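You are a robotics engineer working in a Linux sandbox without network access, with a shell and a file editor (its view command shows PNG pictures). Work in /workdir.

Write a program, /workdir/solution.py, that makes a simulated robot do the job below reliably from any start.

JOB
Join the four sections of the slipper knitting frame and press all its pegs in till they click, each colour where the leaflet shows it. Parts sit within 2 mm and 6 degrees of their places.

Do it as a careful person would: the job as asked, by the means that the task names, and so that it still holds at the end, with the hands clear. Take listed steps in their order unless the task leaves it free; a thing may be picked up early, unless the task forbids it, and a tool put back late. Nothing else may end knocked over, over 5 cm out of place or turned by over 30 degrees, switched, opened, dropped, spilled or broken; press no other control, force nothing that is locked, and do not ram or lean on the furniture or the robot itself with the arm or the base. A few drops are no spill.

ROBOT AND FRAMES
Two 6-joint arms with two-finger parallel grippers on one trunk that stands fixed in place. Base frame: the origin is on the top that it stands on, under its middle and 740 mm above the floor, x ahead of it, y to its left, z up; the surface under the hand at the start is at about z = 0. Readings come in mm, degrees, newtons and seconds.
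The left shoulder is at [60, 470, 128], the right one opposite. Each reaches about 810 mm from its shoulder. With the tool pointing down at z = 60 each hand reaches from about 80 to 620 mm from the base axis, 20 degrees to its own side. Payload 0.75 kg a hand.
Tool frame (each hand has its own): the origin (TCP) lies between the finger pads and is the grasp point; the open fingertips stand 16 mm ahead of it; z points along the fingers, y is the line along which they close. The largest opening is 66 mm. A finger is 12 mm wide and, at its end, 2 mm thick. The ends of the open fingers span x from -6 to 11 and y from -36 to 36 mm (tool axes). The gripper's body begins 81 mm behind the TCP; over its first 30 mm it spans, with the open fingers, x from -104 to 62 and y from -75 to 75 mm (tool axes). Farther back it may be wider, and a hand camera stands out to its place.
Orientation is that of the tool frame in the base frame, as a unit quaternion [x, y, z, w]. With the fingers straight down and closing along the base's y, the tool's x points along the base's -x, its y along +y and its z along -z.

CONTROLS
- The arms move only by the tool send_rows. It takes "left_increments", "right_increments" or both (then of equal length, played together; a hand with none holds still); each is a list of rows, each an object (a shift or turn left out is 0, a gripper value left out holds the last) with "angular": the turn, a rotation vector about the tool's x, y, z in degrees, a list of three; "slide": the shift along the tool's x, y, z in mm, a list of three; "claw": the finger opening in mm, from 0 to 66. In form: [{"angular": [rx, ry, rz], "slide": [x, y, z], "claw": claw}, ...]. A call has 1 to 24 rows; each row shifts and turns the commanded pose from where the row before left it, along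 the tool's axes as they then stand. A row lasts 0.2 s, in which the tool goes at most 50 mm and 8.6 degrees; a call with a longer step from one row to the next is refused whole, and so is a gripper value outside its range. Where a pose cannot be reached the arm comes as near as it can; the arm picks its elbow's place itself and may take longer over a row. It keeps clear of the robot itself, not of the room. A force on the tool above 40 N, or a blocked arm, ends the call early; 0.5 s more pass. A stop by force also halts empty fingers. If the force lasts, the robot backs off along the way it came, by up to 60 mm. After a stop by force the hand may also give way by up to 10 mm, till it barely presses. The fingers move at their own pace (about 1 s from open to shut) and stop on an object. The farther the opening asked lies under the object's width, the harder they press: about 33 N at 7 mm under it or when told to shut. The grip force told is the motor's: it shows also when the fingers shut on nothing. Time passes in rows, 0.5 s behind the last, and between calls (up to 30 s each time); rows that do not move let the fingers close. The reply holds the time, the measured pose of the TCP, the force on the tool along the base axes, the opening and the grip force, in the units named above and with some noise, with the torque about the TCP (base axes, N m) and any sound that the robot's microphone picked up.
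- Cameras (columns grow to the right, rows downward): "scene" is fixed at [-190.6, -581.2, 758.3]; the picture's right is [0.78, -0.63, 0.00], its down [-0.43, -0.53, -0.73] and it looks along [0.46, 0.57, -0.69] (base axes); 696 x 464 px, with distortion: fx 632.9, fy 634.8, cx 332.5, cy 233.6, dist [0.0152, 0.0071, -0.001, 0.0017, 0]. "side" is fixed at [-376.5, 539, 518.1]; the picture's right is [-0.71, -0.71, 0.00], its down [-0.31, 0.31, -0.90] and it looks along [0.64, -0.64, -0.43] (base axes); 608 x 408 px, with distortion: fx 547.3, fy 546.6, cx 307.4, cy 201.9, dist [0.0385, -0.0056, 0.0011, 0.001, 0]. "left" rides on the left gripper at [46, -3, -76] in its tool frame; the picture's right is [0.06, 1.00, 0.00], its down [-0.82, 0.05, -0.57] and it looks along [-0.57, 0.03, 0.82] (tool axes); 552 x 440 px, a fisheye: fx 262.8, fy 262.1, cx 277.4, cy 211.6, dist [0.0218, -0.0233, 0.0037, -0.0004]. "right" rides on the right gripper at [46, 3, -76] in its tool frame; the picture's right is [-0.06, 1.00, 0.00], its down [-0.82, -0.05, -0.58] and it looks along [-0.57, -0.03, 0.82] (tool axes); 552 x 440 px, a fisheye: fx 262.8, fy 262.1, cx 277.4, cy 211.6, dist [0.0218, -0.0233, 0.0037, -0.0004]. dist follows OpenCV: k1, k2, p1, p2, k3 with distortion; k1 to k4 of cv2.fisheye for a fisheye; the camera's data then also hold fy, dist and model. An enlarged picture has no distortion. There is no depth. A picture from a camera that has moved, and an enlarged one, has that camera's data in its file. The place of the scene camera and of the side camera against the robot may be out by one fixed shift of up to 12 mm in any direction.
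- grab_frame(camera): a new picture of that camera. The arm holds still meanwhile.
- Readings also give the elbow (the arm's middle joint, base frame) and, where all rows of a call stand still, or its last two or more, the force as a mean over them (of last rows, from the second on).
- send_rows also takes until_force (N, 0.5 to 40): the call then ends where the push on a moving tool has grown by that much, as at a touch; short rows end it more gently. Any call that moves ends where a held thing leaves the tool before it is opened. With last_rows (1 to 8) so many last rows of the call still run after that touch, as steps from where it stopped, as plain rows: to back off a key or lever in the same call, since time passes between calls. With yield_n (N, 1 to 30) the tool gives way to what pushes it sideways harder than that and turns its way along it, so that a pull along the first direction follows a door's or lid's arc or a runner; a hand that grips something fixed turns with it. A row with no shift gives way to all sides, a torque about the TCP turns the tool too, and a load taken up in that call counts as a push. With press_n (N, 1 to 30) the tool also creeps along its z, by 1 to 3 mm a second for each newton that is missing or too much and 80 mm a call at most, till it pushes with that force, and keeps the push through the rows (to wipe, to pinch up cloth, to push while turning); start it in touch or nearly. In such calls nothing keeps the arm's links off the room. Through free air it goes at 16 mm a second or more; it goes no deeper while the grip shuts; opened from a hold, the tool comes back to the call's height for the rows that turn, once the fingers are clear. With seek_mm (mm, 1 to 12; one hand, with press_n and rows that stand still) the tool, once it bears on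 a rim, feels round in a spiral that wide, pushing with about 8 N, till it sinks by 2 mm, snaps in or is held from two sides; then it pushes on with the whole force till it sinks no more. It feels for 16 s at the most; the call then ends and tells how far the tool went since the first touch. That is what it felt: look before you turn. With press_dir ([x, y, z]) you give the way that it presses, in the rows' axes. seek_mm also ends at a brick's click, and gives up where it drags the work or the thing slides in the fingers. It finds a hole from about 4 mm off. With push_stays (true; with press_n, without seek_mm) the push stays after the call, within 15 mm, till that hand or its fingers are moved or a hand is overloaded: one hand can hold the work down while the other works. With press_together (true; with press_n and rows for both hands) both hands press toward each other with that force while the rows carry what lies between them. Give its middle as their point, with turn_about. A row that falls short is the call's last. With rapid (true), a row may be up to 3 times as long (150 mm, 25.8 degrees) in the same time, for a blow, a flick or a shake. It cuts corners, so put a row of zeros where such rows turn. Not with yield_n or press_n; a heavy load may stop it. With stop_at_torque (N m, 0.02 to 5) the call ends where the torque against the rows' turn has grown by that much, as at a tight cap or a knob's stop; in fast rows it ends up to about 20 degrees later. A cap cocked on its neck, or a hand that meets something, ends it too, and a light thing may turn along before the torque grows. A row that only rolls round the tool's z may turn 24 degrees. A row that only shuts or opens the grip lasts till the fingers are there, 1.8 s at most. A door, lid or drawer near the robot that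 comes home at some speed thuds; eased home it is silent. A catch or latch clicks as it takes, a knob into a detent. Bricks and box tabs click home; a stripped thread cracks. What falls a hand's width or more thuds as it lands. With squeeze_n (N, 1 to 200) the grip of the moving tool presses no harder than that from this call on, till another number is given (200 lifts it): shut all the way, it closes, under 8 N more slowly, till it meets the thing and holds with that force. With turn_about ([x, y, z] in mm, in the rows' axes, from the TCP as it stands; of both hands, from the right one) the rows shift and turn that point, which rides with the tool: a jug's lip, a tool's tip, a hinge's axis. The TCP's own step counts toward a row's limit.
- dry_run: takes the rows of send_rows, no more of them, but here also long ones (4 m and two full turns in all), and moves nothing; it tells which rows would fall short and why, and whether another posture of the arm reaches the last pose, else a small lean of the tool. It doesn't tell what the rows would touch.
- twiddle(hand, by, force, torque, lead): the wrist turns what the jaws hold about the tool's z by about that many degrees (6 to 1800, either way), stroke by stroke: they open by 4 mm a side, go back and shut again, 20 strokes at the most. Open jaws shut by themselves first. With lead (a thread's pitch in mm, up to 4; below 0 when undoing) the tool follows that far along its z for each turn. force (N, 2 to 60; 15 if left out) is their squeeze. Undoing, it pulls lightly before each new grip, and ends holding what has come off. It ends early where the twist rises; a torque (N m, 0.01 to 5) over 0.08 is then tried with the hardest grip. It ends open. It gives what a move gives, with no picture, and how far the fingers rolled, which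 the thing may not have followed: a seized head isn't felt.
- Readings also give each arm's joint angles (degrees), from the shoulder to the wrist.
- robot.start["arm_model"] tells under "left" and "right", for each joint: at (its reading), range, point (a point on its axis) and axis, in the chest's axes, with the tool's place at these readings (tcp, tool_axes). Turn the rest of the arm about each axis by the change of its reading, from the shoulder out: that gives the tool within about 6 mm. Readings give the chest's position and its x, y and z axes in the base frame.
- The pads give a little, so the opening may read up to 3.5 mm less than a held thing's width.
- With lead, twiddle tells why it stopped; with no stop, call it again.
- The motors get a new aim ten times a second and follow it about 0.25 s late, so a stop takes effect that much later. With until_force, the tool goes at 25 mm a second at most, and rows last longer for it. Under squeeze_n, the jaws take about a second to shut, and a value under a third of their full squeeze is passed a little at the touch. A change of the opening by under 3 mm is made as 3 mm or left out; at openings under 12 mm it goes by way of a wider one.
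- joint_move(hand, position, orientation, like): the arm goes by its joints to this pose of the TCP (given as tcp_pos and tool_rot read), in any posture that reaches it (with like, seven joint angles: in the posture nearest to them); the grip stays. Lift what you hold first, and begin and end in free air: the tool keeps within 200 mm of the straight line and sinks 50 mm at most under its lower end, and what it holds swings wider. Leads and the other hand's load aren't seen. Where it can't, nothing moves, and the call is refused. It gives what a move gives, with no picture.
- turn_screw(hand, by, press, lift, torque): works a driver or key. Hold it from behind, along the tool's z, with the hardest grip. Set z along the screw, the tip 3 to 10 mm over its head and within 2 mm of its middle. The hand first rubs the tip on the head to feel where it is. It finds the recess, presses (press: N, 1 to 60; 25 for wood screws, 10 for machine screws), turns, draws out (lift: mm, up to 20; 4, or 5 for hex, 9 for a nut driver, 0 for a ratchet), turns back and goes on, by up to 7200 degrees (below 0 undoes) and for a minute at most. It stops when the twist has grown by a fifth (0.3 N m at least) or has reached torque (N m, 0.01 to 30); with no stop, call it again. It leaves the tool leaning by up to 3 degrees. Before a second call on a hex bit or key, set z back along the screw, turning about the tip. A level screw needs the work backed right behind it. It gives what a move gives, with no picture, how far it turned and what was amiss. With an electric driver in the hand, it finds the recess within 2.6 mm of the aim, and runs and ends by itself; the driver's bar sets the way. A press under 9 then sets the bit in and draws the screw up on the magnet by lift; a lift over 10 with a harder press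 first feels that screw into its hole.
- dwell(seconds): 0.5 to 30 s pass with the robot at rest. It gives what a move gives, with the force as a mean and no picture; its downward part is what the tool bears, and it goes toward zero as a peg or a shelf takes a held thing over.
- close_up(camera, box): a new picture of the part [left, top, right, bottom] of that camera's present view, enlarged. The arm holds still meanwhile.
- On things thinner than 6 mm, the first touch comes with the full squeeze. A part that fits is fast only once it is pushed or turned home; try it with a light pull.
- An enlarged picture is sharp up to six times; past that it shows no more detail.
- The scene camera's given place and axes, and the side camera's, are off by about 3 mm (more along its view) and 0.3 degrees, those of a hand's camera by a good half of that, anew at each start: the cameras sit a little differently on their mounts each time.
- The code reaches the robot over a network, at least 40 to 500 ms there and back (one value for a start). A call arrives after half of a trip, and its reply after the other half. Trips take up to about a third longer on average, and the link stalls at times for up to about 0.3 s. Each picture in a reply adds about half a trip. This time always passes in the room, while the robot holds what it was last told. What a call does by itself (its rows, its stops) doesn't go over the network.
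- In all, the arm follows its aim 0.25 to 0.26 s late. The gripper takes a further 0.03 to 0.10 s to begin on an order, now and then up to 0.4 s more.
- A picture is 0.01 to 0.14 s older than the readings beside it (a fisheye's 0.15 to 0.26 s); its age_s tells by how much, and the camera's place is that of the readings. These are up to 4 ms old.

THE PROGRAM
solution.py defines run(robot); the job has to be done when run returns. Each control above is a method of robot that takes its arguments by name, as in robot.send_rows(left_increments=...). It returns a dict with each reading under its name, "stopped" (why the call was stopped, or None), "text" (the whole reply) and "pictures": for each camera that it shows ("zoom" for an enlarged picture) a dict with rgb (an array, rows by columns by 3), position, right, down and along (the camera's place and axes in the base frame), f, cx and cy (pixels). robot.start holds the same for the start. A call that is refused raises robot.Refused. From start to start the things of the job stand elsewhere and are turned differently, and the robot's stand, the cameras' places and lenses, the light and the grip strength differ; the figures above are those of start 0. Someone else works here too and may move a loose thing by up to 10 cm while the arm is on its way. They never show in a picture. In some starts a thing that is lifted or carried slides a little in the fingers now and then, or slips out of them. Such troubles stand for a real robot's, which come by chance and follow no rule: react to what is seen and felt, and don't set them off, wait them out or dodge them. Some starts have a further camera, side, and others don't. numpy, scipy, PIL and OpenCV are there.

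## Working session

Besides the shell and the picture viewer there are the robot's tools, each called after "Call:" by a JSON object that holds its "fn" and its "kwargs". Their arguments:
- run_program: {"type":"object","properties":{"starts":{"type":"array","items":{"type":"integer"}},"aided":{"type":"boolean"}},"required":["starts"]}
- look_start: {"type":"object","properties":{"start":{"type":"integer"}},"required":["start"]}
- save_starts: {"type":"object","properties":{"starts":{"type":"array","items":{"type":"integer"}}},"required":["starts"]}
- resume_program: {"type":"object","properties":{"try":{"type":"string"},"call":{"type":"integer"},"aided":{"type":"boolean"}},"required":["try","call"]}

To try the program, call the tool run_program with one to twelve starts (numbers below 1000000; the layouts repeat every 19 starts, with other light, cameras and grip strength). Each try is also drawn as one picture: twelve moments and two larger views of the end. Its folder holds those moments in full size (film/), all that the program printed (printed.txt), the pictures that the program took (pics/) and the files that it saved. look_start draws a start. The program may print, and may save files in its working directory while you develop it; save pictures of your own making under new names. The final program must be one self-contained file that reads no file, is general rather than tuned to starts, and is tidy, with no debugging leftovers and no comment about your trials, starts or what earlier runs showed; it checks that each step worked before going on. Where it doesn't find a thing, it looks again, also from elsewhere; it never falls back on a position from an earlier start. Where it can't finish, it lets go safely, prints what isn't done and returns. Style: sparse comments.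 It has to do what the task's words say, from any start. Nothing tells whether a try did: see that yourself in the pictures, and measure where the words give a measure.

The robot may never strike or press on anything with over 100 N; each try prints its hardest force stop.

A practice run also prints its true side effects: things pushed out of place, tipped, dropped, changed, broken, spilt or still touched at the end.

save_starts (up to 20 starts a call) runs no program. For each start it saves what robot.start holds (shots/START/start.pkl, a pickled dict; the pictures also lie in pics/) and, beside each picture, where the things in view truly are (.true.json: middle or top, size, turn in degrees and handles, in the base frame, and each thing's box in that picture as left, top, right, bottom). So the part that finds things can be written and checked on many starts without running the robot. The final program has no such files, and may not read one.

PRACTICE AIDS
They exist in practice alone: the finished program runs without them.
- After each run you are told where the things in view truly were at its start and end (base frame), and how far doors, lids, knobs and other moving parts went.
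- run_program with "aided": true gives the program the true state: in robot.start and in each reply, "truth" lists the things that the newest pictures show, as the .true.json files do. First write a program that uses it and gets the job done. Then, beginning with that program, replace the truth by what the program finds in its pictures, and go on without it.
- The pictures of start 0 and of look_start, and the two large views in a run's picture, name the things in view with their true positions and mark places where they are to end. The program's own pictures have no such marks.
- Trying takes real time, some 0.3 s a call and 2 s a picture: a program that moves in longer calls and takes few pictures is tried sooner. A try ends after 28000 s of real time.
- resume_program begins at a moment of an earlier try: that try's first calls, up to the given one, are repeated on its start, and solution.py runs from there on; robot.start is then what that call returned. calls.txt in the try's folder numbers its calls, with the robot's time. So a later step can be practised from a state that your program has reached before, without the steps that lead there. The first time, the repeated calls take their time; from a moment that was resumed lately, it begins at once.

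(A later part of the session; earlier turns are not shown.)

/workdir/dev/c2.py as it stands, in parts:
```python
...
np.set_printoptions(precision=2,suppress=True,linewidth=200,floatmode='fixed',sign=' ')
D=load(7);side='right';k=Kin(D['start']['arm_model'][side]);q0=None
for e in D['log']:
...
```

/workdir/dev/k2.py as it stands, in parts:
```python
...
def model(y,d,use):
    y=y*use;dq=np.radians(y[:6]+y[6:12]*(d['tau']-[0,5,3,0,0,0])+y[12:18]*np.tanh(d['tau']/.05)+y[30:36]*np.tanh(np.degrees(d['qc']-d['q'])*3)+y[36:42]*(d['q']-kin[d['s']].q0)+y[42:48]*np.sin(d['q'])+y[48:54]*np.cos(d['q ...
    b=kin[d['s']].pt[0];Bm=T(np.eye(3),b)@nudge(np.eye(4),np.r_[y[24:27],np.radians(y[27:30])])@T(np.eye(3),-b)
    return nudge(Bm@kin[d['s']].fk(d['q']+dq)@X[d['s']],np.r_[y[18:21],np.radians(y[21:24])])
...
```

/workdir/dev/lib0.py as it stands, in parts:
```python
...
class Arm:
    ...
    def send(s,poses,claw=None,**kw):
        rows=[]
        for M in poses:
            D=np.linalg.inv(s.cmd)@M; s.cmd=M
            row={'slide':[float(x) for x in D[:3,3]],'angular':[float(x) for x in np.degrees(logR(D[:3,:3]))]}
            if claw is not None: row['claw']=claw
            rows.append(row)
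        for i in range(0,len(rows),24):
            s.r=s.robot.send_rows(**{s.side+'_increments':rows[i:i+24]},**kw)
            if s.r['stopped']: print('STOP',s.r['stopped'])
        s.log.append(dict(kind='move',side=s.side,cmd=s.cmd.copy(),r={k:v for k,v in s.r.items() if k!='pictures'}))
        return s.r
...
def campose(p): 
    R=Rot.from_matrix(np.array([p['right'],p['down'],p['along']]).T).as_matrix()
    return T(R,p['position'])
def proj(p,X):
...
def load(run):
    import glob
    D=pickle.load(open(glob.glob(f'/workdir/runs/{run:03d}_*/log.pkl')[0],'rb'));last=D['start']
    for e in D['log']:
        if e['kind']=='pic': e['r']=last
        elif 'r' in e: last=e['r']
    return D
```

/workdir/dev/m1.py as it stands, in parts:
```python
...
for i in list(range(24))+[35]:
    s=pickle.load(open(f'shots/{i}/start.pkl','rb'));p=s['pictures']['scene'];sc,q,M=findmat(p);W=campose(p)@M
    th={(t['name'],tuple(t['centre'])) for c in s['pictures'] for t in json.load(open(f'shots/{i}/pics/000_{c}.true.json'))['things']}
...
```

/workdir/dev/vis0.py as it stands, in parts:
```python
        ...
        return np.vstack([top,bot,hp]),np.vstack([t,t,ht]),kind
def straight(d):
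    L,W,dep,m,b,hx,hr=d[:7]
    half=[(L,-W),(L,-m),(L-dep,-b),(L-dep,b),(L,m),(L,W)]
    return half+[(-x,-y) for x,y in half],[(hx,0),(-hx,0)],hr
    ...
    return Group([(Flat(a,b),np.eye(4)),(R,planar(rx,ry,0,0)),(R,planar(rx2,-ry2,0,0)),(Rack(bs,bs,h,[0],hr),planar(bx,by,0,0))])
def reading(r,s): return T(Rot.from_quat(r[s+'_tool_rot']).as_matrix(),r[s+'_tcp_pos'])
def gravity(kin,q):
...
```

View /workdir/start0/pics/000_right.png

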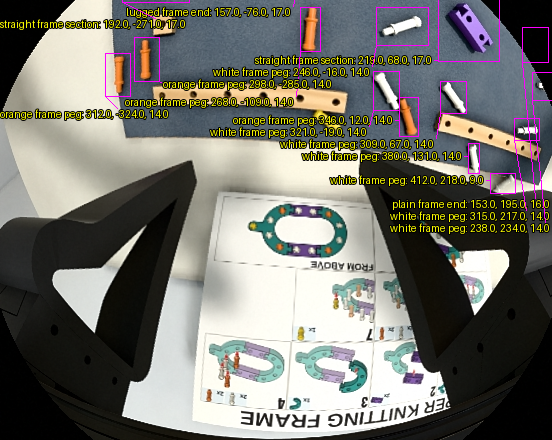

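```bash
mkdir -p /workdir/src /workdir/ck; cd /workdir; cat > src/a_geo.py <<'E'
"""Builds the slipper knitting frame: joins its four sections, then presses in the thirteen pegs.

All places are in the work mat's frame (origin on the table under its middle, x towards the
leaflet, z up), in millimetres. Poses are 4 x 4 matrices.
"""
import cv2
import numpy as np

UP = np.array([0.0, 0.0, 1.0])
DEG = np.pi / 180


# ---------------------------------------------------------------- geometry

def unit(v):
    return v / (np.linalg.norm(v, axis=-1, keepdims=True) + 1e-12)


def turn(axis, angle):
    """Rotation about x, y or z (0, 1, 2); the angle may be an array."""
    c, s = np.cos(angle), np.sin(angle)
    i, j = (axis + 1) % 3, (axis + 2) % 3
    R = np.zeros(np.shape(c) + (3, 3))
    R[..., axis, axis] = 1
    R[..., i, i], R[..., i, j], R[..., j, i], R[..., j, j] = c, -s, s, c
    return R


def rotation(v):
    return cv2.Rodrigues(np.array(v, float))[0]


def rotvec(R):
    v = np.array([R[2, 1] - R[1, 2], R[0, 2] - R[2, 0], R[1, 0] - R[0, 1]]) / 2
    angle = np.arctan2(np.linalg.norm(v), (np.trace(R) - 1) / 2)
    return unit(v) * angle if angle < 3 else cv2.Rodrigues(np.ascontiguousarray(R))[0].ravel()


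def pose(R, p):
    M = np.zeros(np.broadcast_shapes(np.shape(R)[:-2], np.shape(p)[:-1]) + (4, 4))
    M[..., :3, :3], M[..., :3, 3], M[..., 3, 3] = R, p, 1
    return M


def shift(x=0.0, y=0.0, z=0.0):
    return pose(np.eye(3), [x, y, z])


def planar(x, y, z, degrees):
    return pose(turn(2, degrees * DEG), [x, y, z])


def inv(M):
    return np.linalg.inv(M)


def apply(M, points):
    return np.asarray(points, float) @ M[:3, :3].T + M[:3, 3]


def nudge(M, x):
    return M @ pose(rotation(x[3:6]), x[:3])


def offset(A, B):
    """The nudge that takes A to B."""
    D = inv(A) @ B
    return np.r_[D[:3, 3], rotvec(D[:3, :3])]


def heading(v):
    return np.arctan2(v[1], v[0]) / DEG


def wrap(degrees):
    return (degrees + 180) % 360 - 180


def pointing(yaw, tilt=0.0, lean=0.0):
    """Tool pointing down; its camera is on the side away from yaw, and rises with tilt."""
    return turn(2, yaw * DEG) @ np.diag([-1.0, 1, -1]) @ turn(0, lean * DEG) @ turn(1, tilt * DEG)


def grid(*axes):
    return [a.ravel() for a in np.meshgrid(*axes, indexing='ij')]


def jacobian(function, x, step):
    value = function(x)
    columns = [(function(x + step * e) - value) / step for e in np.eye(len(x))]
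    return value, np.stack(columns, -1)


# ---------------------------------------------------------------- pictures

class Picture:
    def __init__(self, data):
        self.data, self.rgb = data, data['rgb']
        self.model = data.get('model')
        self.focal = np.array([data['f'], data.get('fy', data['f'])])
        self.centre = np.array([data['cx'], data['cy']])
        u, _, v = np.linalg.svd(np.array([data['right'], data['down'], data['along']], float).T)
        self.told = pose(u @ v, data['position'])
        self.camera = self.told
        self.free = np.ones(self.rgb.shape[:2], bool)
        smooth = np.sqrt(cv2.GaussianBlur(self.rgb.astype(np.float32), (0, 0), 0.9) + 4)
        grey = smooth.mean(2, keepdims=True)
        self.channels = np.concatenate([grey, 1.5 * (smooth - grey)], 2)

    def pixels(self, X):
        """Pixels of points given in the camera's frame."""
        xy, z = X[..., :2], X[..., 2:]
        if self.model == 'fisheye':
            r = np.linalg.norm(xy, axis=-1, keepdims=True) + 1e-12
            t = np.minimum(np.arctan2(r, z), 1.6)
            xy = xy / r * t * np.polyval(np.r_[self.data['dist'][::-1], 1], t * t)
        else:
            xy = xy / np.maximum(z, 1e-3)
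        if self.model == 'radial':
            k1, k2, p1, p2, k3 = self.data['dist']
            a, b = np.clip(xy[..., :1], -2, 2), np.clip(xy[..., 1:], -2, 2)
            r2 = a * a + b * b
            xy = xy * np.polyval([k3, k2, k1, 1], r2) + np.concatenate(
                [2 * p1 * a * b + p2 * (r2 + 2 * a * a), p1 * (r2 + 2 * b * b) + 2 * p2 * a * b], -1)
        return xy * self.focal + self.centre

    def project(self, points):
        return self.pixels(apply(inv(self.camera), points))

    def shows(self, uv, border=3):
        h, w = self.free.shape
        ok = ((uv > border) & (uv < np.array([w, h]) - 1 - border)).all(-1)
        ok[ok] = self.free[uv[ok][:, 1].astype(int), uv[ok][:, 0].astype(int)]
        return ok

    def sample(self, image, uv):
        uv = np.clip(uv, -1e4, 1e4).astype(np.float32)
        return cv2.remap(image, uv[..., 0], uv[..., 1], cv2.INTER_LINEAR,
                         borderMode=cv2.BORDER_REPLICATE)

    def edges(self, uv, normals, reach):
        """Distance along each normal to the best edge within reach, and that edge's strength."""
        steps = np.arange(-reach - 1, reach + 1.01)
        line = uv[:, None] + steps[:, None] * normals[:, None]
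        along = normals[:, None, ::-1] * [-1, 1]
        profile = sum(self.sample(self.channels, line + k * along) for k in (-1.2, 0, 1.2)) / 3
        g = np.linalg.norm(np.diff(profile, axis=1), axis=2)
        at = steps[1:-2] + 0.5
        peak = (g[:, 1:-1] >= g[:, :-2]) & (g[:, 1:-1] > g[:, 2:])
        score = peak * np.sqrt(g[:, 1:-1]) * np.exp(-(at / reach) ** 2)
        k, i = score.argmax(1), np.arange(len(uv))
        a, b, c = g[i, k], g[i, k + 1], g[i, k + 2]
        fine = np.clip(0.5 * (a - c) / np.minimum(a - 2 * b + c, -1e-6), -0.5, 0.5)
        return at[k] + fine, np.where(score.max(1) > 0, b, 0)

    def outline(self, shape, M):
        """The shape's visible edges at M: their points on it, pixels, normals and weights."""
        local = inv(self.camera) @ M
        points, tangents, weights = shape.contour(inv(local)[:3, 3])
        uv = self.pixels(apply(local, points))
        along = unit(self.pixels(apply(local, points + 0.05 * tangents)) - uv)
        ok = (weights > 0) & self.shows(uv)
        return points[ok], uv[ok], along[ok, ::-1] * [-1, 1], weights[ok]

    def fit(self, shape, M, spread, reaches=(12, 8, 6, 4, 3, 2, 2), about=None):
        """Moves the shape till its edges lie on the picture's.

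        spread is how far each nudge of the first guess may be off. Gives the pose, the share
        of the edges that were found, and the information that they hold about a nudge.
        """
        about = M if about is None else about
        prior = np.diag(1 / np.array(spread, float) ** 2)
        view = inv(self.camera)
        for reach in reaches:
            points, uv, normals, weights = self.outline(shape, M)
            if len(uv) < 20:
                return M, 0.0, np.zeros((6, 6))
            distance, strength = self.edges(uv, normals, reach)
            found = uv + distance[:, None] * normals
            trust = np.clip((strength - 0.05) / 0.15, 0, 1)
            scale = 0.3 * reach
            for _ in range(3):
                miss, J = jacobian(
                    lambda x: ((self.pixels(apply(view @ nudge(M, x), points)) - found)
                               * normals).sum(1), np.zeros(6), 1e-4)
                w = weights * trust / (1 + (miss / scale) ** 2) ** 2 / max(1, scale) ** 2
                information = J.T @ (J * w[:, None])
                M = nudge(M, -np.linalg.solve(information + prior,
                                              J.T @ (w * miss) + prior @ offset(about, M)))
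        share = np.average((np.abs(miss) < 1) * trust, weights=weights)
        return M, share, information
E
cat > src/b_shapes.py <<'E'


# ---------------------------------------------------------------- the kit's shapes

MAT_HALF, MAT_TOP, RACK_HEIGHT = np.array([117.5, 327.3]), 8.0, 10.5
RACKS = [(62.2, 165, 11.3, 106.3, 6), (62.2, -165, 11.3, 106.3, 6), (-20, -255, 11.3, 11.3, 1)]
THICK, RING, HALF_STRAIGHT, STEM, PEG_RADIUS = 18.0, 36.0, 28.0, 10.9, 6.06


def arc(radius, first, last, count, x=0.0):
    t = np.linspace(first, last, count) * DEG
    return list(zip(x + radius * np.cos(t), radius * np.sin(t)))


def box(a, b):
    return np.array([(a, -b), (a, b), (-a, b), (-a, -b)], float)


def at_height(xy, z):
    return np.c_[xy, np.zeros(len(xy)) + z]


def along_polygon(corners, step):
    """Evenly spread points of a counter-clockwise polygon, with tangents and outward normals."""
    sides = np.roll(corners, -1, 0) - corners
    counts = np.maximum(1, np.round(np.linalg.norm(sides, axis=1) / step)).astype(int)
    points = [a + d * (np.arange(n)[:, None] + 0.5) / n for a, d, n in zip(corners, sides, counts)]
    tangents = np.repeat(unit(sides), counts, 0)
    return np.vstack(points), tangents, tangents[:, ::-1] * [1, -1]


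def circles(centres, radius, z, count):
    u = np.array(arc(1, 0, 360, count + 1)[:-1])
    points = (np.reshape(centres, (-1, 1, 2)) + radius * u).reshape(-1, 2)
    return at_height(points, z), at_height(np.tile(u[:, ::-1] * [1, -1], (len(centres), 1)), 0)


class Section:
    """A flat piece with chamfered edges and holes; its origin lies in its underside."""
    chamfer, hole_radius = 0.4, 3.68

    def __init__(self, corners, holes):
        self.corners, self.holes = np.array(corners, float), np.array(holes, float)
        self.rim, self.tangents, self.normals = along_polygon(self.corners, 1.2)
        self.low = self.corners.min(0) - 1
        inside = np.zeros((4 * (self.corners.max(0) - self.low + 1)[::-1]).astype(int), np.uint8)
        cv2.fillPoly(inside, [np.round(64 * (self.corners - self.low)).astype(np.int32)], 1, shift=4)
        self.inside = cv2.erode(inside, np.ones((3, 3)))
        self.middle = np.r_[np.argwhere(inside).mean(0)[::-1] / 4 + self.low, THICK / 2]
        self.solid = np.vstack([at_height(self.rim, 0), at_height(self.rim, THICK)])

    def covers(self, xy):
        cell = np.round(4 * (xy - self.low)).astype(int)
        cell = np.clip(cell, 0, np.array(self.inside.shape[::-1]) - 1)
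        return self.inside[cell[..., 1], cell[..., 0]] > 0

    def hides(self, points, eye):
        rays = eye - points
        k = (np.linspace(0.5, THICK - 0.7, 12) - points[:, 2:]) / rays[:, 2:]
        crossings = points[:, None, :2] + k[..., None] * rays[:, None, :2]
        return ((k > 0) & (k < 1) & self.covers(crossings)).any(1)

    def contour(self, eye):
        c = self.chamfer
        facing = ((eye[:2] - self.rim) * self.normals).sum(1)
        inset = np.where(facing > 0, c / 2, np.where(-facing > eye[2] - THICK, c, 0))
        top = at_height(self.rim - self.normals * inset[:, None], THICK - c + inset)
        inset = np.where(facing > eye[2], c, 0)
        bottom = at_height(self.rim - self.normals * inset[:, None], c - inset)
        holes, round_holes = circles(self.holes, self.hole_radius, THICK - c, 16)
        tangents = at_height(self.tangents, 0)
        weights = np.r_[np.where(facing > 0, 0.3, 1), (facing > 0) & ~self.hides(bottom, eye),
                        np.ones(len(holes))]
        return np.vstack([top, bottom, holes]), np.vstack([tangents, tangents, round_holes]), weights


def straight_section():
    half = [(28, -11.14), (28, -4.45), (20.87, -7.09), (20.87, 7.09), (28, 4.45), (28, 11.14)]
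    return Section(half + [(-x, -y) for x, y in half], [(13.04, 0), (-13.04, 0)])


def end_section(lug):
    """Half a ring round the origin on the side of +x; its tenons point along -x."""
    def tenon(y):
        return [(0, y + 3.75), (-7.17, y + 6.4), (-7.17, y - 6.4), (0, y - 3.75)]
    outer, holes = arc(47, -90, 90, 70), arc(36.09, -67.44, 67.44, 4)
    if lug:
        outer = arc(47, -90, -11, 30) + arc(8.98, -90, 90, 16, 61.92) + arc(47, 11, 90, 30)
        holes.append((62.04, 0))
    return Section(outer + tenon(RING) + arc(24.87, 90, -90, 40) + tenon(-RING), holes)


class Peg:
    """A turned peg along z, with its origin at the tip of the stem."""

    def __init__(self, length):
        self.length = n = length
        self.profile = np.array([(0, 0), (2.44, 0), (3.56, 1.12), (3.56, 10.87), (6.05, 10.88),
                                 (6.05, 13.03), (4.68, 15.04), (4.68, n - 7.06), (6.07, n - 5),
                                 (6.07, n - 2.02), (4.09, n), (0, n + 1e-6)])
        self.sides = np.diff(self.profile, axis=0)
        self.normals = unit(self.sides[:, ::-1] * [1, -1])
        self.middle = np.array([0, 0, (n + 5) / 2])
        self.solid = np.vstack([circles([(0, 0)], self.radius(z), z, 12)[0]
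                                for z in np.linspace(0.01, n - 0.01, 30)])

    def radius(self, z):
        return np.interp(z, self.profile[1:-1, 1], self.profile[1:-1, 0], left=-9, right=-9)

    def hides(self, points, eye):
        Q = points[:, None] + unit(eye - points)[:, None] * np.arange(0.8, 45, 0.8)[:, None]
        return (np.hypot(Q[..., 0], Q[..., 1]) < self.radius(Q[..., 2]) - 0.12).any(1)

    def contour(self, eye):
        away, azimuth = np.hypot(eye[0], eye[1]) + 1e-9, np.arctan2(eye[1], eye[0])
        points, tangents, seen = [], [], []
        for (r, z), (dr, dz), (nr, nz) in zip(self.profile[1:], self.sides[1:-1], self.normals[1:]):
            graze = (r * nr - nz * (eye[2] - z)) / (nr * away + 1e-12)
            if abs(graze) < 1:
                count = int(np.hypot(dr, dz) / 0.8) + 1
                k = (np.arange(count) + 0.5) / count
                for side in (1, -1):
                    a = azimuth + side * np.arccos(graze)
                    u = np.array([np.cos(a), np.sin(a)])
                    points.append(at_height((r + k * dr)[:, None] * u, z + k * dz))
                    tangents.append(np.tile(-side * unit(np.r_[dr * u, dz]), (count, 1)))
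                    seen.append(np.ones(count, bool))
        ring, round_ring = circles([(0, 0)], 1, 0, 36)
        for j, (r, z) in enumerate(self.profile[1:-1]):
            (dr0, dz0), (dr1, dz1) = self.sides[j:j + 2]
            if dr0 * dz1 > dz0 * dr1:
                below, above = (nr * (ring @ eye - r) + nz * (eye[2] - z) > 0
                                for nr, nz in self.normals[j:j + 2])
                points.append(r * ring + z * UP)
                tangents.append(round_ring * np.where(below, 1, -1)[:, None])
                seen.append(below != above)
        seen = np.concatenate(seen)
        points, tangents = np.vstack(points)[seen], np.vstack(tangents)[seen]
        return points, tangents, 1.0 * ~self.hides(points, eye)


class Mat:
    """The felt's border and the wooden racks on it."""

    def __init__(self):
        self.border = along_polygon(box(*MAT_HALF), 6.5)
        racks = [along_polygon(box(a, b) + (x, y), 5.6) for x, y, a, b, _ in RACKS]
        self.racks = [np.vstack(column) for column in zip(*racks)]
        self.holes = [(x, y + 38 * (k - (n - 1) / 2)) for x, y, _, _, n in RACKS for k in range(n)]

    def contour(self, eye):
        rim, tangents, normals = self.racks
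        facing = ((eye[:2] - rim) * normals).sum(1) > 0
        holes, round_holes = circles(self.holes, 3.3, MAT_TOP + RACK_HEIGHT, 8)
        points = [at_height(self.border[0], MAT_TOP),
                  at_height(rim, MAT_TOP + RACK_HEIGHT * ~facing), holes]
        tangents = [at_height(self.border[1], 0), at_height(tangents, 0), round_holes]
        weights = np.r_[np.ones(len(points[0])), np.where(facing, 0.4, 1), np.ones(len(holes))]
        return np.vstack(points), np.vstack(tangents), weights

    def search(self, picture, guesses, margin):
        """Of many poses of the mat, the one with dark felt inside and light things around it."""
        rim, normals = (np.vstack([self.border[k], self.racks[k] * (1 - k)])[::2] for k in (0, 2))
        sides = [at_height(rim + k * margin * normals, MAT_TOP) for k in (1, -1)]
        grey = cv2.GaussianBlur(picture.channels[..., 0], (0, 0), 1.5)
        local = inv(picture.camera) @ guesses
        uv = [picture.pixels(side @ local[:, :3, :3].transpose(0, 2, 1) + local[:, None, :3, 3])
              for side in sides]
        step = picture.sample(grey, uv[0]) - picture.sample(grey, uv[1])
        score = (np.clip(step, -3, 3) * picture.shows(uv[0]) * picture.shows(uv[1])).sum(1)
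        return guesses[score.argmax()]


MAT = Mat()
SHAPES = {'lugged': end_section(True), 'plain': end_section(False), 'straight': straight_section(),
          'white': Peg(45), 'orange': Peg(45), 'yellow': Peg(33)}
KIT = {'lugged': 1, 'plain': 1, 'straight': 2, 'white': 8, 'orange': 4, 'yellow': 1}


def floor_height(xy):
    return MAT_TOP * (np.abs(xy) < MAT_HALF).all(-1)


def locate_mat(picture):
    """The mat's pose in the robot's base frame, from a fixed camera."""
    x, y, yaw = grid(np.arange(170, 430, 8), np.arange(-200, 201, 8), np.arange(-12, 13, 3))
    M = MAT.search(picture, pose(turn(2, yaw * DEG), np.c_[x, y, 0 * x]), 8)
    M, share, _ = picture.fit(MAT, M, (10, 10, 0.1, 1e-3, 1e-3, 0.05), (8, 6, 4, 3, 2))
    return M, share
E
cat > src/c_arm.py <<'E'


# ---------------------------------------------------------------- arms

SLACK = np.array([0.28, 0.62, 0.3, 0.12, 0.18, 0.18]) * DEG
JOINT_LOW = np.array([-150, -95, 8, -135, 18, -168]) * DEG
JOINT_HIGH = np.array([150, 66, 165, 135, 120, 168]) * DEG
SIGHT = np.array([-np.sin(7 * DEG), 0, np.cos(7 * DEG)])
TIP = 16.0


def finger_outline(opening, side, depths):
    """Corners of one finger's sections at these distances behind its tip."""
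    d, across, out = grid(depths, (-1, 1), (0, 1))
    return np.c_[across * (5.5 + 0.32 * d), side * (opening / 2 + out * (2 + 0.32 * d)), TIP - d]


class Linkage:
    """Waist, shoulder, elbow and a spherical wrist; all angles are zero with the arm upright."""

    def __init__(self, model, chest):
        used = [k for k, (low, high) in enumerate(model['range']) if high - low > 10]
        back, points = np.eye(4), []
        for k in used:
            point = np.array(model['point'][k], float)
            points.append(apply(back, point))
            R = rotation(unit(np.array(model['axis'][k], float)) * -model['at'][k] * DEG)
            back = back @ pose(R, point - R @ point)
        self.shoulder = points[1] + chest
        self.upper = (points[2] - points[1]) * [1, 0, 1]
        self.fore = points[4][2] - points[2][2]
        self.hand = apply(back, model['tcp'])[2] - points[4][2]

    def chain(self, q):
        waist = turn(2, q[..., 0])
        elbow = self.shoulder + waist @ turn(1, q[..., 1]) @ self.upper
        forearm = waist @ turn(1, q[..., 1] + q[..., 2])
        wrist = elbow + self.fore * forearm[..., 2]
        R = forearm @ turn(2, q[..., 3]) @ turn(1, q[..., 4]) @ turn(2, q[..., 5])
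        return waist[..., 1], elbow, forearm, wrist, R

    def forward(self, q):
        *_, wrist, R = self.chain(q)
        return pose(R, wrist + self.hand * R[..., 2])

    def inverse(self, M):
        w = M[..., :3, 3] - self.hand * M[..., :3, 2] - self.shoulder
        a, b, d = np.linalg.norm(self.upper), self.fore, np.linalg.norm(w, axis=-1)
        waist = np.arctan2(w[..., 1], w[..., 0])
        slope = np.arccos(w[..., 2] / d)
        upper = slope - np.arccos(np.clip((a * a + d * d - b * b) / (2 * a * d), -1, 1))
        fore = slope + np.arccos(np.clip((b * b + d * d - a * a) / (2 * b * d), -1, 1))
        shoulder = upper - np.arctan2(self.upper[0], self.upper[2])
        R = turn(1, -fore) @ turn(2, -waist) @ M[..., :3, :3]
        return np.stack([waist, shoulder, fore - shoulder, np.arctan2(R[..., 1, 2], R[..., 0, 2]),
                         np.arccos(np.clip(R[..., 2, 2], -1, 1)),
                         np.arctan2(R[..., 2, 1], -R[..., 2, 0])], -1)

    def axes(self, q):
        """Each joint's axis and a point on it."""
        pitch, elbow, forearm, wrist, R = self.chain(q)
        wrist_pitch = (forearm @ turn(2, q[..., 3]))[..., 1]
        axes = np.stack([0 * pitch + UP, pitch, pitch, forearm[..., 2], wrist_pitch, R[..., 2]], -2)
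        shoulder = 0 * elbow + self.shoulder
        return axes, np.stack([shoulder, shoulder, elbow, wrist, wrist, wrist], -2)

    def weight_torques(self, q):
        """Roughly what the arm's own weight puts on each joint, in N m."""
        axes, points = self.axes(q)
        shoulder, elbow, wrist = (points[..., k, :] for k in (1, 2, 3))
        masses = [(1, 0.79, 0.26 * shoulder + 0.74 * elbow), (2, 0.73, 0.37 * elbow + 0.63 * wrist),
                  (5, 0.71, wrist + self.chain(q)[4] @ np.array([-22.0, 0, 98]))]
        return sum((np.arange(6) <= last)
                   * (np.cross(centre[..., None, :] - points, -9.81e-3 * kg * UP) * axes).sum(-1)
                   for last, kg, centre in masses)


class Arm:
    """One arm, with a model of how its true pose differs from the one that it reads."""

    # Base pose, joint offsets, joint flex per N m, camera mount.
    SPREAD = np.r_[20, 20, 3, np.array([0.5, 0.5, 1.5, 1, 3, 3, 3, 3, 3]) * DEG,
                   np.array([0.01, 0.2, 0.3, 0.5, 0.5, 0.5]) * DEG, 1.5, 1.5, 1.5, [0.2 * DEG] * 3]

    def __init__(self, robot, side, base):
        self.robot, self.side, self.reply = robot, side, robot.start
        self.links = Linkage(robot.start['arm_model'][side], robot.start['chest position'])
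        self.first_base, self.errors, self.sightings = base, np.zeros(24), []
        self.slack, self.aim = np.zeros(6), None
        self.mount = inv(self.read_pose()) @ Picture(robot.start['pictures'][side]).told
        self.pictures_taken = 1
        self.shoulder = apply(base, self.links.shoulder)

    def reading(self, name):
        return np.array(self.reply[f'{self.side}_{name}'], float)

    def read_pose(self):
        *v, w = unit(self.reading('tool_rot'))
        R = rotation(2 * np.arctan2(np.linalg.norm(v), w) * unit(np.array(v)))
        return pose(R, self.reading('tcp_pos'))

    def joints(self):
        return self.links.inverse(self.read_pose())

    def bend(self, q, errors):
        return errors[6:12] + errors[12:18] * (self.links.weight_torques(q) - [0, 5, 3, 0, 0, 0])

    def true_pose(self, q, errors=None):
        errors = self.errors if errors is None else errors
        return nudge(self.first_base, errors) @ self.links.forward(q + self.bend(q, errors))

    def camera_pose(self, q, errors=None):
        errors = self.errors if errors is None else errors
        return self.true_pose(q, errors) @ nudge(self.mount, errors[18:])

    def joints_for(self, M):
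        q = self.links.inverse(inv(nudge(self.first_base, self.errors)) @ M)
        return q - self.bend(q - self.bend(q, self.errors), self.errors)

    def pose(self):
        return self.true_pose(self.joints())

    def margin(self, M):
        """How far the nearest joint is from its limit at these tool poses, in degrees."""
        q = self.joints_for(M)
        bent = q[..., 2] - np.arctan2(self.links.upper[0], self.links.upper[2]) - 22 * DEG
        return np.minimum(np.minimum(q - JOINT_LOW, JOINT_HIGH - q).min(-1), bent) / DEG

    # ------------------------------------------------------------ motion

    def send(self, aims, claw=None, **options):
        """Plays rows that take the motors' aim through these joint angles."""
        rows, last = [], self.links.forward(self.aim)
        for M in self.links.forward(np.array(aims)):
            x = offset(last, M)
            count = int(max(np.linalg.norm(x[:3]) / 48, np.linalg.norm(x[3:]) / (8.3 * DEG))) + 1
            for between in [nudge(last, x * k / count) for k in range(1, count + 1)]:
                x = offset(last, between)
                rows.append({'slide': x[:3].tolist(), 'angular': (x[3:] / DEG).tolist()})
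                last = between
        if claw is not None:
            rows[0]['claw'] = float(claw)
        self.aim = aims[-1]
        for k in range(0, len(rows), 24):
            self.reply = self.robot.send_rows(**{self.side + '_increments': rows[k:k + 24]}, **options)
            if self.reply['stopped']:
                log('   stopped:', self.reply['stopped'])
                self.slack = np.zeros(6)
                break
        return not self.reply['stopped']

    def follow(self, poses, rest=0, **options):
        """Moves the tool through these poses; each joint's aim leads it by its friction."""
        q = self.joints()
        self.aim, aims = q + self.slack, []
        for goal in self.joints_for(np.array(poses)):
            self.slack = np.where(np.abs(goal - q) > 0.04 * DEG, np.sign(goal - q) * SLACK, self.slack)
            aims.append(goal + self.slack)
            q = goal
        return self.send(aims + aims[-1:] * rest, **options)

    def path(self, A, B, step=30.0):
        """Poses on the straight line from A to B, turned as the joints would turn them."""
        qa, qb = self.joints_for(A), self.joints_for(B)
        count = int(max(np.linalg.norm(B[:3, 3] - A[:3, 3]) / step,
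                        np.abs(qb - qa).max() / (6.5 * DEG))) + 1
        k = np.arange(1, count + 1)[:, None] / count
        R = self.true_pose(qa + k * (qb - qa))[:, :3, :3]
        return list(pose(R, A[:3, 3] + k * (B[:3, 3] - A[:3, 3])))

    def move(self, M, step=30.0, **options):
        return self.follow(self.path(self.pose(), M, step), **options)

    def settle(self, M, within, tries=4):
        for _ in range(tries):
            if np.linalg.norm(self.pose()[:3, 3] - M[:3, 3]) < within:
                break
            self.follow([M])

    def set_claw(self, opening, **options):
        self.reply = self.robot.send_rows(**{self.side + '_increments': [{'claw': float(opening)}]},
                                          **options)

    # ------------------------------------------------------------ camera

    def picture(self, points=None):
        """A picture from the hand's camera, enlarged to just hold these points if any are given."""
        if points is None:
            data = self.robot.grab_frame(camera=self.side)['pictures'][self.side]
        else:
            whole = Picture(self.robot.start['pictures'][self.side])
            uv = whole.pixels(apply(inv(self.camera_pose(self.joints())), points))
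            size = np.array(whole.free.shape[::-1])
            half = np.clip(np.ptp(uv, axis=0).max() / 2, 46, size.min() / 2)
            middle = np.clip((uv.min(0) + uv.max(0)) / 2, half, size - half)
            frame = np.r_[middle - half, middle + half].astype(int).tolist()
            data = self.robot.close_up(camera=self.side, box=frame)['pictures']['zoom']
        picture = Picture(data)
        if self.pictures_taken < 20:
            self.pictures_taken += 1
            self.mount = nudge(self.mount, offset(self.mount, inv(self.read_pose()) @ picture.told)
                               / self.pictures_taken)
        picture.joints = self.links.inverse(picture.told @ inv(self.mount))
        self.place(picture)
        self.mask_fingers(picture)
        keep(self, picture)
        return picture

    def place(self, picture):
        picture.tool = self.true_pose(picture.joints)
        picture.camera = self.camera_pose(picture.joints)

    def mask_fingers(self, picture, margin=2.0):
        hidden = np.zeros(picture.free.shape, np.uint8)
        pad = np.array(grid(*[(-margin, margin)] * 3)).T
        for side in (1, -1):
            for depth in range(0, 80, 10):
                corners = finger_outline(self.reading('opening'), side, (depth, depth + 10))
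                uv = picture.project(apply(picture.tool, (corners[:, None] + pad).reshape(-1, 3)))
                cv2.fillConvexPoly(hidden, cv2.convexHull(np.clip(uv, -9e3, 9e3).astype(np.int32)), 1)
        if picture.model == 'fisheye':
            v, u = np.indices(hidden.shape)
            hidden[(np.hypot(u - picture.centre[0], v - picture.centre[1]) > 1.05 * picture.focal[0])
                   | (v > picture.centre[1] + 0.4 * picture.focal[1])] = 1
        picture.free = hidden == 0

    def sight_mat(self):
        """Measures where the camera truly is against the mat and refits the arm's errors."""
        picture = self.picture()
        M, reaches = np.eye(4), (6, 4, 3, 2, 2)
        if len(self.sightings) < 5:
            tilts = np.array(grid(*[np.arange(-9, 9.1, 1.2)] * 2, np.arange(-6, 6.1, 2))).T * DEG
            swings = pose(turn(0, tilts[:, 0]) @ turn(1, tilts[:, 1]) @ turn(2, tilts[:, 2]), 0 * tilts)
            M = MAT.search(picture, picture.camera @ swings @ inv(picture.camera), 6)
            reaches = (12, 10, 8, 6, 5, 4, 3, 2, 2)
        M, share, information = picture.fit(MAT, M, (20, 20, 10, 0.05, 0.05, 0.05), reaches)
        log('  mat', self.side, round(share, 2), offset(picture.camera, inv(M) @ picture.camera) / [1, 1, 1, DEG, DEG, DEG])
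        if share < 0.45:
            return False
        camera = inv(M) @ picture.camera
        lever = jacobian(lambda x: offset(camera, nudge(np.eye(4), -x) @ camera), np.zeros(6), 1e-4)[1]
        doubt = lever @ inv(information + 1e-4 * np.eye(6)) @ lever.T
        doubt += np.diag([0.3] * 3 + [0.06 * DEG] * 3) ** 2
        self.sightings.append((picture.joints, camera, inv(np.linalg.cholesky(doubt))))
        self.calibrate()
        return True

    def calibrate(self):
        q, cameras, scales = (np.array(column) for column in zip(*self.sightings))

        def misses(x):
            D = inv(cameras) @ self.camera_pose(q, x * self.SPREAD)
            twist = (D[:, [2, 0, 1], [1, 2, 0]] - D[:, [1, 2, 0], [2, 0, 1]]) / 2
            return (scales @ np.c_[D[:, :3, 3], twist][..., None]).ravel()

        x = np.zeros(24)
        for round_ in range(7):
            miss, J = jacobian(misses, x, 1e-4)
            w = np.repeat(1 / (1 + (round_ > 1) * (miss.reshape(-1, 6) ** 2).mean(1) / 4), 6)
            x -= np.linalg.solve(J.T @ (J * w[:, None]) + np.eye(24), J.T @ (w * miss) + x)
        self.errors = x * self.SPREAD
        self.misfit = np.sqrt((miss.reshape(-1, 6) ** 2).mean(1))
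E
cat > src/d_room.py <<'E'


# ---------------------------------------------------------------- what is in the way

def block(x, y, z, step):
    """Points on the faces of a box given by its three ranges."""
    ranges = np.array([x, y, z], float)
    points = np.array(grid(*[np.linspace(a, b, int((b - a) / step) + 2) for a, b in ranges])).T
    return points[np.isclose(points[..., None], ranges).any((1, 2))]


GRIPPER_BODY = np.vstack([block((-32, 32), (-77, 77), (-98, -66), 9),
                          block((30, 63), (-13, 13), (-92, -68), 9),
                          block((-105, -30), (-25, 25), (-127, -80), 9),
                          block((-42, 42), (-42, 42), (-230, -100), 25)])


def finger_points(opening):
    d, across, out, side = grid([0, 2, 4, 7, 10, 14, 18, 24, 30, 38, 46, 55, 65, 75],
                                np.linspace(-1, 1, 7), (0, 0.5, 1), (-1, 1))
    size = 0.32 * np.minimum(d, 62)
    return np.c_[across * (5.5 + size), side * (opening / 2 + out * (2 + size)), TIP - d]


class Part:
    def __init__(self, kind, M, share=1.0):
        self.kind, self.pose, self.share = kind, M, share
        self.fitted, self.failures = False, 0

    @property
    def shape(self):
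        return SHAPES[self.kind]

    @property
    def is_peg(self):
        return isinstance(self.shape, Peg)

    @property
    def middle(self):
        return apply(self.pose, self.shape.middle)

    def solid(self):
        return apply(self.pose, self.shape.solid)


class Relief:
    """A height map of the table with the racks and some parts, plus the post and the leaflet."""
    LOW, CELLS = np.array([-420, -620]), (800, 1240)

    def __init__(self, parts, post, leaflet):
        self.post, self.leaflet = post, leaflet
        self.height = np.zeros(self.CELLS[::-1], np.float32)
        self.paint(box(*MAT_HALF), MAT_TOP)
        for x, y, a, b, _ in RACKS:
            self.paint(box(a, b) + (x, y), MAT_TOP + RACK_HEIGHT)
        for part in parts:
            solid = part.solid()
            if part.is_peg:
                for rings in np.array_split(solid, 6):
                    self.paint(cv2.convexHull(rings[:, :2].astype(np.float32))[:, 0], rings[:, 2].max())
            else:
                self.paint(apply(part.pose, at_height(part.shape.corners, THICK / 2))[:, :2],
                           solid[:, 2].max())
        self.widened = {}

    def paint(self, corners, z):
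        layer = np.zeros_like(self.height)
        cv2.fillPoly(layer, [np.round(16 * (corners - self.LOW)).astype(np.int32)], float(z), shift=4)
        np.maximum(self.height, layer, out=self.height)

    def under(self, points, margin=0):
        if margin not in self.widened:
            disc = cv2.getStructuringElement(cv2.MORPH_ELLIPSE, (2 * margin + 1,) * 2)
            self.widened[margin] = cv2.dilate(self.height, disc)
        cell = np.clip(np.round(points[..., :2] - self.LOW).astype(int), 0, np.array(self.CELLS) - 1)
        return self.widened[margin][cell[..., 1], cell[..., 0]]

    def room(self, points, margin):
        """The least free space under or beside these points."""
        z = points[..., 2]
        post = np.linalg.norm(points[..., :2] - self.post, axis=-1) - np.where(z < 100, 70, 45)
        leaflet = np.maximum(self.leaflet + 0.47 * z - points[..., 0], z - 270)
        return np.minimum(z - self.under(points, margin), np.minimum(post, leaflet)).min(-1)

    def hand_room(self, M, opening):
        return min(self.room(apply(M, GRIPPER_BODY), 6), self.room(apply(M, finger_points(opening)), 3))
E
cat > dev/hooks.py <<'E'
import pickle as _pickle, os as _os
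np.set_printoptions(precision=2, suppress=True, linewidth=200)
DEV = {'calls': 0, 't': 0, 'kept': [], 'on': False, 'notes': []}
def log(*a):
    print(f"[{DEV['calls']} {DEV['t']:.0f}]", *a, flush=True)
def keep(arm, picture):
    picture.call = DEV['calls']
    DEV['kept'].append(dict(call=DEV['calls'], side=arm.side, joints=picture.joints, tool=picture.tool, camera=picture.camera,
        opening=arm.reading('opening'), data={k: v for k, v in picture.data.items() if k != 'rgb'}, marks=[]))
    picture.marks = DEV['kept'][-1]['marks']
def mark(picture, kind, M, share=0):
    if hasattr(picture, 'marks'): picture.marks.append((kind, inv(picture.camera) @ M, share))
def checkpoint(job, name=''):
    if not DEV['on']: return
    holders = [job] + list(job.arms); robot = job.robot
    for h in holders: h.robot = None
    _pickle.dump((job, DEV['calls'], robot.start), open(f"ck_{DEV['calls']:04d}.pkl", 'wb'))
    for h in holders: h.robot = robot
    log('== checkpoint', name)
class Proxy:
    def __init__(s, robot, start=None):
        s._r = robot; s.start = start or robot.start; s.Refused = robot.Refused; s.calls = []
    def __getattr__(s, n):
        f = getattr(s._r, n)
        def g(**kw):
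            r = f(**kw); DEV['calls'] += 1; DEV['t'] = r.get('t', DEV['t'])
            s.calls.append((DEV['calls'], n, kw, {k: v for k, v in r.items() if k != 'pictures'})); return r
        return g
def dev_run(robot, body, ck=None):
    import traceback, time
    DEV['on'] = True; job = None; start = None; t0 = time.time()
    if ck:
        job, DEV['calls'], start = _pickle.load(open(ck, 'rb'))
    p = Proxy(robot, start)
    if job:
        for h in [job] + list(job.arms): h.robot = p
    try: body(p, job)
    except Exception: print(traceback.format_exc())
    finally:
        _pickle.dump(dict(kept=DEV['kept'], calls=p.calls, notes=DEV['notes']), open('dev.pkl', 'wb')); print('real', round(time.time() - t0), 'calls', DEV['calls'], 't', DEV['t'])
E
cat > build.sh <<'E'
#!/bin/bash
cd /workdir; cat src/*.py dev/hooks.py > dev/sol.py; python -c "import sys; sys.path.insert(0,'dev'); import sol"
E
chmod +x build.sh; ./build.sh; cat > dev/t1.py <<'E'
import sys; sys.path.insert(0,'/workdir/dev')
from sol import *
import pickle,time
class R: pass
for i in list(range(19)):
    r=R();r.start=s=pickle.load(open(f'/workdir/shots/{i}/start.pkl','rb'));t=time.time()
    M,sh=locate_mat(Picture(s['pictures']['scene']));o=''
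    if 'side' in s['pictures']: M2,sh2=locate_mat(Picture(s['pictures']['side']));o=(M2[:2,3],round(sh2,2))
    a=Arm(r,'left',inv(M));b=Arm(r,'right',inv(M))
    print(i,M[:3,3],round(heading(M[:,0]),1),round(sh,2),o,round(time.time()-t,1),a.joints()/DEG-np.array(s['left_joint angles'])[[0,1,3,4,5,6]]*[-1,1,1,-1,1,-1])
print(vars(a.links),vars(b.links), abs(a.links.forward(a.joints())-a.read_pose()).max(),a.links.weight_torques(a.joints()),s['arm_model']['left']['range'])
E
python dev/t1.py
```

```text
0 [289.04 -10.02   0.03] -0.1 0.87 (array([283.5 ,  -6.88]), np.float64(0.87)) 1.9 [-0.11  0.01  0.07  0.09 -0.05 -0.05]
1 [277.48   0.36  -0.04] -0.0 0.85 (array([285.93,   4.53]), np.float64(0.82)) 1.6 [ 0.03  0.12 -0.29  0.01  0.17 -0.03]
2 [285.21 102.21  -0.03] 0.1 0.94 (array([277.05,  90.47]), np.float64(0.71)) 1.8 [ 0.01 -0.09  0.06 -0.   -0.11  0.06]
3 [320.29  56.12   0.  ] -0.2 0.97 (array([324.47,  31.72]), np.float64(0.49)) 1.5 [-0.    0.    0.11 -0.01 -0.01  0.04]
4 [325.53  35.71  -0.03] 0.0 0.76 (array([328.7 ,  36.17]), np.float64(0.93)) 1.5 [-0.02 -0.14  0.22  0.01 -0.08  0.04]
5 [319.94  51.12  -0.02] -0.2 0.62 (array([323.16,  27.56]), np.float64(0.49)) 1.7 [-0.   -0.02  0.02 -0.04  0.02 -0.08]
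6 [331.59   6.67  -0.05] -0.2 0.94 (array([333.28,   4.81]), np.float64(0.77)) 1.7 [-0.01 -0.04  0.12  0.01 -0.13  0.03]
7 [306.91 102.39  -0.02] 0.8 0.95 (array([309.32,  90.55]), np.float64(0.77)) 1.7 [-0.07 -0.01 -0.04  0.    0.   -0.05]
8 [229.67  43.82  -0.02] -0.2 0.86 (array([225.56,  62.79]), np.float64(0.65)) 1.5 [-0.05 -0.04 -0.05  0.09  0.12 -0.06]
9 [270.4  108.94  -0.03] -0.4 0.75 (array([282.85, 113.1 ]), np.float64(0.77)) 1.6 [-0.06 -0.01  0.08  0.01 -0.11 -0.03]
10 [333.63  46.32  -0.02] 0.0 0.67 (array([404.71,  35.58]), np.float64(0.4)) 1.7 [-0.04  0.01  0.01  0.06 -0.1  -0.  ]
11 [278.5   18.75  -0.01] -0.3 0.73 (array([274.11,   7.72]), np.float64(0.53)) 1.8 [-0.07 -0.08  0.04  0.09 -0.03  0.01]
12 [274.44  -1.31   0.  ] 0.1 0.78 (array([275.69,   4.56]), np.float64(0.83)) 1.6 [-0.03 -0.01 -0.05  0.13 -0.04 -0.1 ]
13 [281.92  -2.08  -0.03] 0.9 0.91 (array([287.  ,   9.46]), np.float64(0.54)) 1.6 [ 0.   -0.05  0.03  0.04 -0.14 -0.01]
14 [279.14 -23.48   0.  ] 0.2 0.83 (array([277.35,   0.52]), np.float64(0.83)) 1.6 [-0.05  0.03  0.05 -0.   -0.07 -0.01]
15 [325.78  38.13  -0.02] 1.4 0.89 (array([320.89,  35.82]), np.float64(0.78)) 1.7 [ 0.05 -0.03  0.1   0.01 -0.01 -0.05]
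16 [282.39   1.01  -0.02] -0.1 0.9 (array([277.82,  11.44]), np.float64(0.68)) 1.6 [-0.02 -0.01 -0.02  0.02 -0.02 -0.11]
17 [273.88  17.92  -0.01] -0.1 0.76 (array([215.82,  99.05]), np.float64(0.32)) 1.7 [ 0.02  0.03 -0.04  0.05  0.03  0.06]
18 [264.15  55.81  -0.01] -0.2 0.75 (array([274.93,  57.45]), np.float64(0.47)) 1.5 [ 0.04  0.05 -0.08  0.02  0.05 -0.04]
{'shoulder': array([ 59.8, 470. , 128. ]), 'upper': array([ 59.55,   0.  , 300.  ]), 'fore': np.float64(299.971513513686), 'hand': np.float64(199.7407149857985)} {'shoulder': array([  59.8, -470. ,  128. ]), 'upper': array([ 59.54,   0.  , 300.03]), 'fore': np.float64(299.97666042107176), 'hand': np.float64(199.74716095615906)} 5.684341886080802e-14 [ 0.    5.4   3.55 -0.1   0.1   0.  ] [[-175.0, 175.0], [-104.0, 70.0], [0.0, 0.0], [2.0, 178.0], [-175.0, 175.0], [-105.0, 126.0], [-175.0, 175.0]]
```

```bash
cd /workdir; cat > src/f_job.py <<'E'


# ---------------------------------------------------------------- looking about and travelling

LEAFLET = 165.0
TILE = 95.0


def square(point, half):
    return at_height(box(half, half), 0) + point


class Workbench:
    """The two arms and what is known of the parts."""

    def __init__(self, robot):
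        self.robot, self.parts = robot, []
        views = [Picture(robot.start['pictures'][name]) for name in ('scene', 'side')
                 if name in robot.start['pictures']]
        base = inv(max((locate_mat(view) for view in views), key=lambda found: found[1])[0])
        self.post = base[:2, 3]
        self.arms = [Arm(robot, side, base) for side in ('left', 'right')]
        self.leaflet = LEAFLET

    def relief(self, without=()):
        return Relief([p for p in self.parts if p not in without], self.post, self.leaflet)

    def other(self, arm):
        return self.arms[arm is self.arms[0]]

    def travel(self, arm, goal, load=None, claw=None, rest=0):
        """Goes to a pose through free air; load is the solid that the hand holds, in its frame."""
        relief, start = self.relief(), arm.pose()
        body = np.vstack([GRIPPER_BODY, finger_points(max(arm.reading('opening'), claw or 0))]
                         + ([] if load is None else [load]))

        def room(poses):
            poses = np.array(poses)
            points = body @ poses[:, :3, :3].transpose(0, 2, 1) + poses[:, None, :3, 3]
            return np.minimum(relief.room(points, 12), 20 + 5 * arm.margin(poses))

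        def route(lift, aside):
            height = max(start[2, 3], goal[2, 3]) + lift
            A, B = (shift(z=height - M[2, 3]) @ M if lift else M for M in (start, goal))
            across = arm.path(A, B)
            bow = aside * np.sin(np.pi * np.arange(1, len(across) + 1) / len(across))
            across = [shift(x=b) @ M for b, M in zip(bow, across)]
            return across, (arm.path(start, A) + across + arm.path(B, goal) if lift else across)

        needed = min(16, room([start, goal]).min() - 1)
        best = None
        for lift, aside in [(0, 0), (1, 0), (20, 0), (45, 0), (20, -50), (20, 50), (80, 0),
                            (80, -90), (80, 90), (140, 0), (140, -90), (140, 90)]:
            across, poses = route(lift, aside)
            free = room(across).min()
            if best is None or free > best[0]:
                best = free, poses
            if free >= needed:
                break
        else:
            log('   tight route', best[0], needed)
        return arm.follow(best[1], rest=rest, claw=claw)

    def park(self, arm):
        place = arm.shoulder * [1, 1, 0] + [210, 0, 230]
        if np.linalg.norm(arm.pose()[:3, 3] - place) > 40:
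            self.travel(arm, pose(pointing(0), place))

    def viewpoint(self, arm, point, distance, like=None):
        """A free tool pose that sees the point from above, or at about the yaw and tilt in like."""
        yaw, tilt, lean = grid(np.arange(-180, 180, 15), np.arange(-45, 46, 7.5), np.arange(-30, 31, 10))
        R = pointing(yaw, tilt, lean)
        sight = R @ SIGHT
        poses = pose(R, point - distance * sight - R @ arm.mount[:3, 3])
        margin = arm.margin(poses)
        cost = np.arccos(-sight[:, 2]) / DEG + 0.5 * np.maximum(0, 15 - margin)
        if like is None:
            cost += 0.04 * np.abs(arm.joints_for(poses) - arm.joints()).max(1) / DEG
        else:
            cost = 0.2 * cost + 0.5 * np.abs(wrap(yaw - like[0])) + np.abs(tilt - like[1])
        relief = self.relief()
        for k in np.argsort(cost):
            if margin[k] > 3 and relief.hand_room(poses[k], 66) > 20:
                return poses[k]
        return None

    def tiles(self, arm):
        spots = [np.array([x, y, MAT_TOP]) for y in np.arange(-375, 376, 150) for x in (-105, 20, 145)]
        mine = [s for s in spots if np.linalg.norm(s - arm.shoulder)
                <= np.linalg.norm(s - self.other(arm).shoulder)]
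        return sorted(mine, key=lambda s: (-np.linalg.norm(s[1] - arm.shoulder[1]),
                                           s[0] * (-1) ** round(s[1] / 150 - 0.5)))

    def survey(self, arm):
        """Calibrates the arm against the mat while it photographs its side of the table."""
        self.park(self.other(arm))
        side = np.sign(arm.shoulder[1])
        inward = -side * 45
        for y, yaw, tilt, distance in [(150, 0, 7, 320), (210, 50, 30, 300), (120, -60, 25, 280),
                                       (170, -90, -35, 260), (150, 90, -35, 260), (100, 90, 45, 240),
                                       (230, -130, 7, 220), (230, 130, 7, 220)]:
            M = self.viewpoint(arm, np.array([0, side * y, MAT_TOP]), distance,
                               (inward + side * yaw, tilt))
            if M is not None:
                self.travel(arm, M, claw=66, rest=2)
                arm.sight_mat()
        pictures = []
        for spot in self.tiles(arm):
            M = self.viewpoint(arm, spot, 290)
            if M is not None:
                self.travel(arm, M, claw=66, rest=2)
                arm.sight_mat()
                pictures.append(arm.picture(square(spot, TILE)))
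        log('calibrated', arm.side, arm.errors / np.r_[1, 1, 1, [DEG] * 15, 1, 1, 1, [DEG] * 3], arm.misfit)
        for picture in pictures:
            arm.place(picture)
        return pictures
E
./build.sh; cat > solution.py <<'E'
import sys; sys.path.insert(0,'/workdir/dev')
from sol import *
import pickle
def body(robot,job):
    job=Workbench(robot);pics=[]
    for arm in job.arms: pics+=job.survey(arm)
    checkpoint(job,'surveyed')
    pickle.dump([(p.data,p.camera,p.free) for p in pics],open('tiles.pkl','wb'))
def run(robot): dev_run(robot,body)
E
```

```text
(no output)
```

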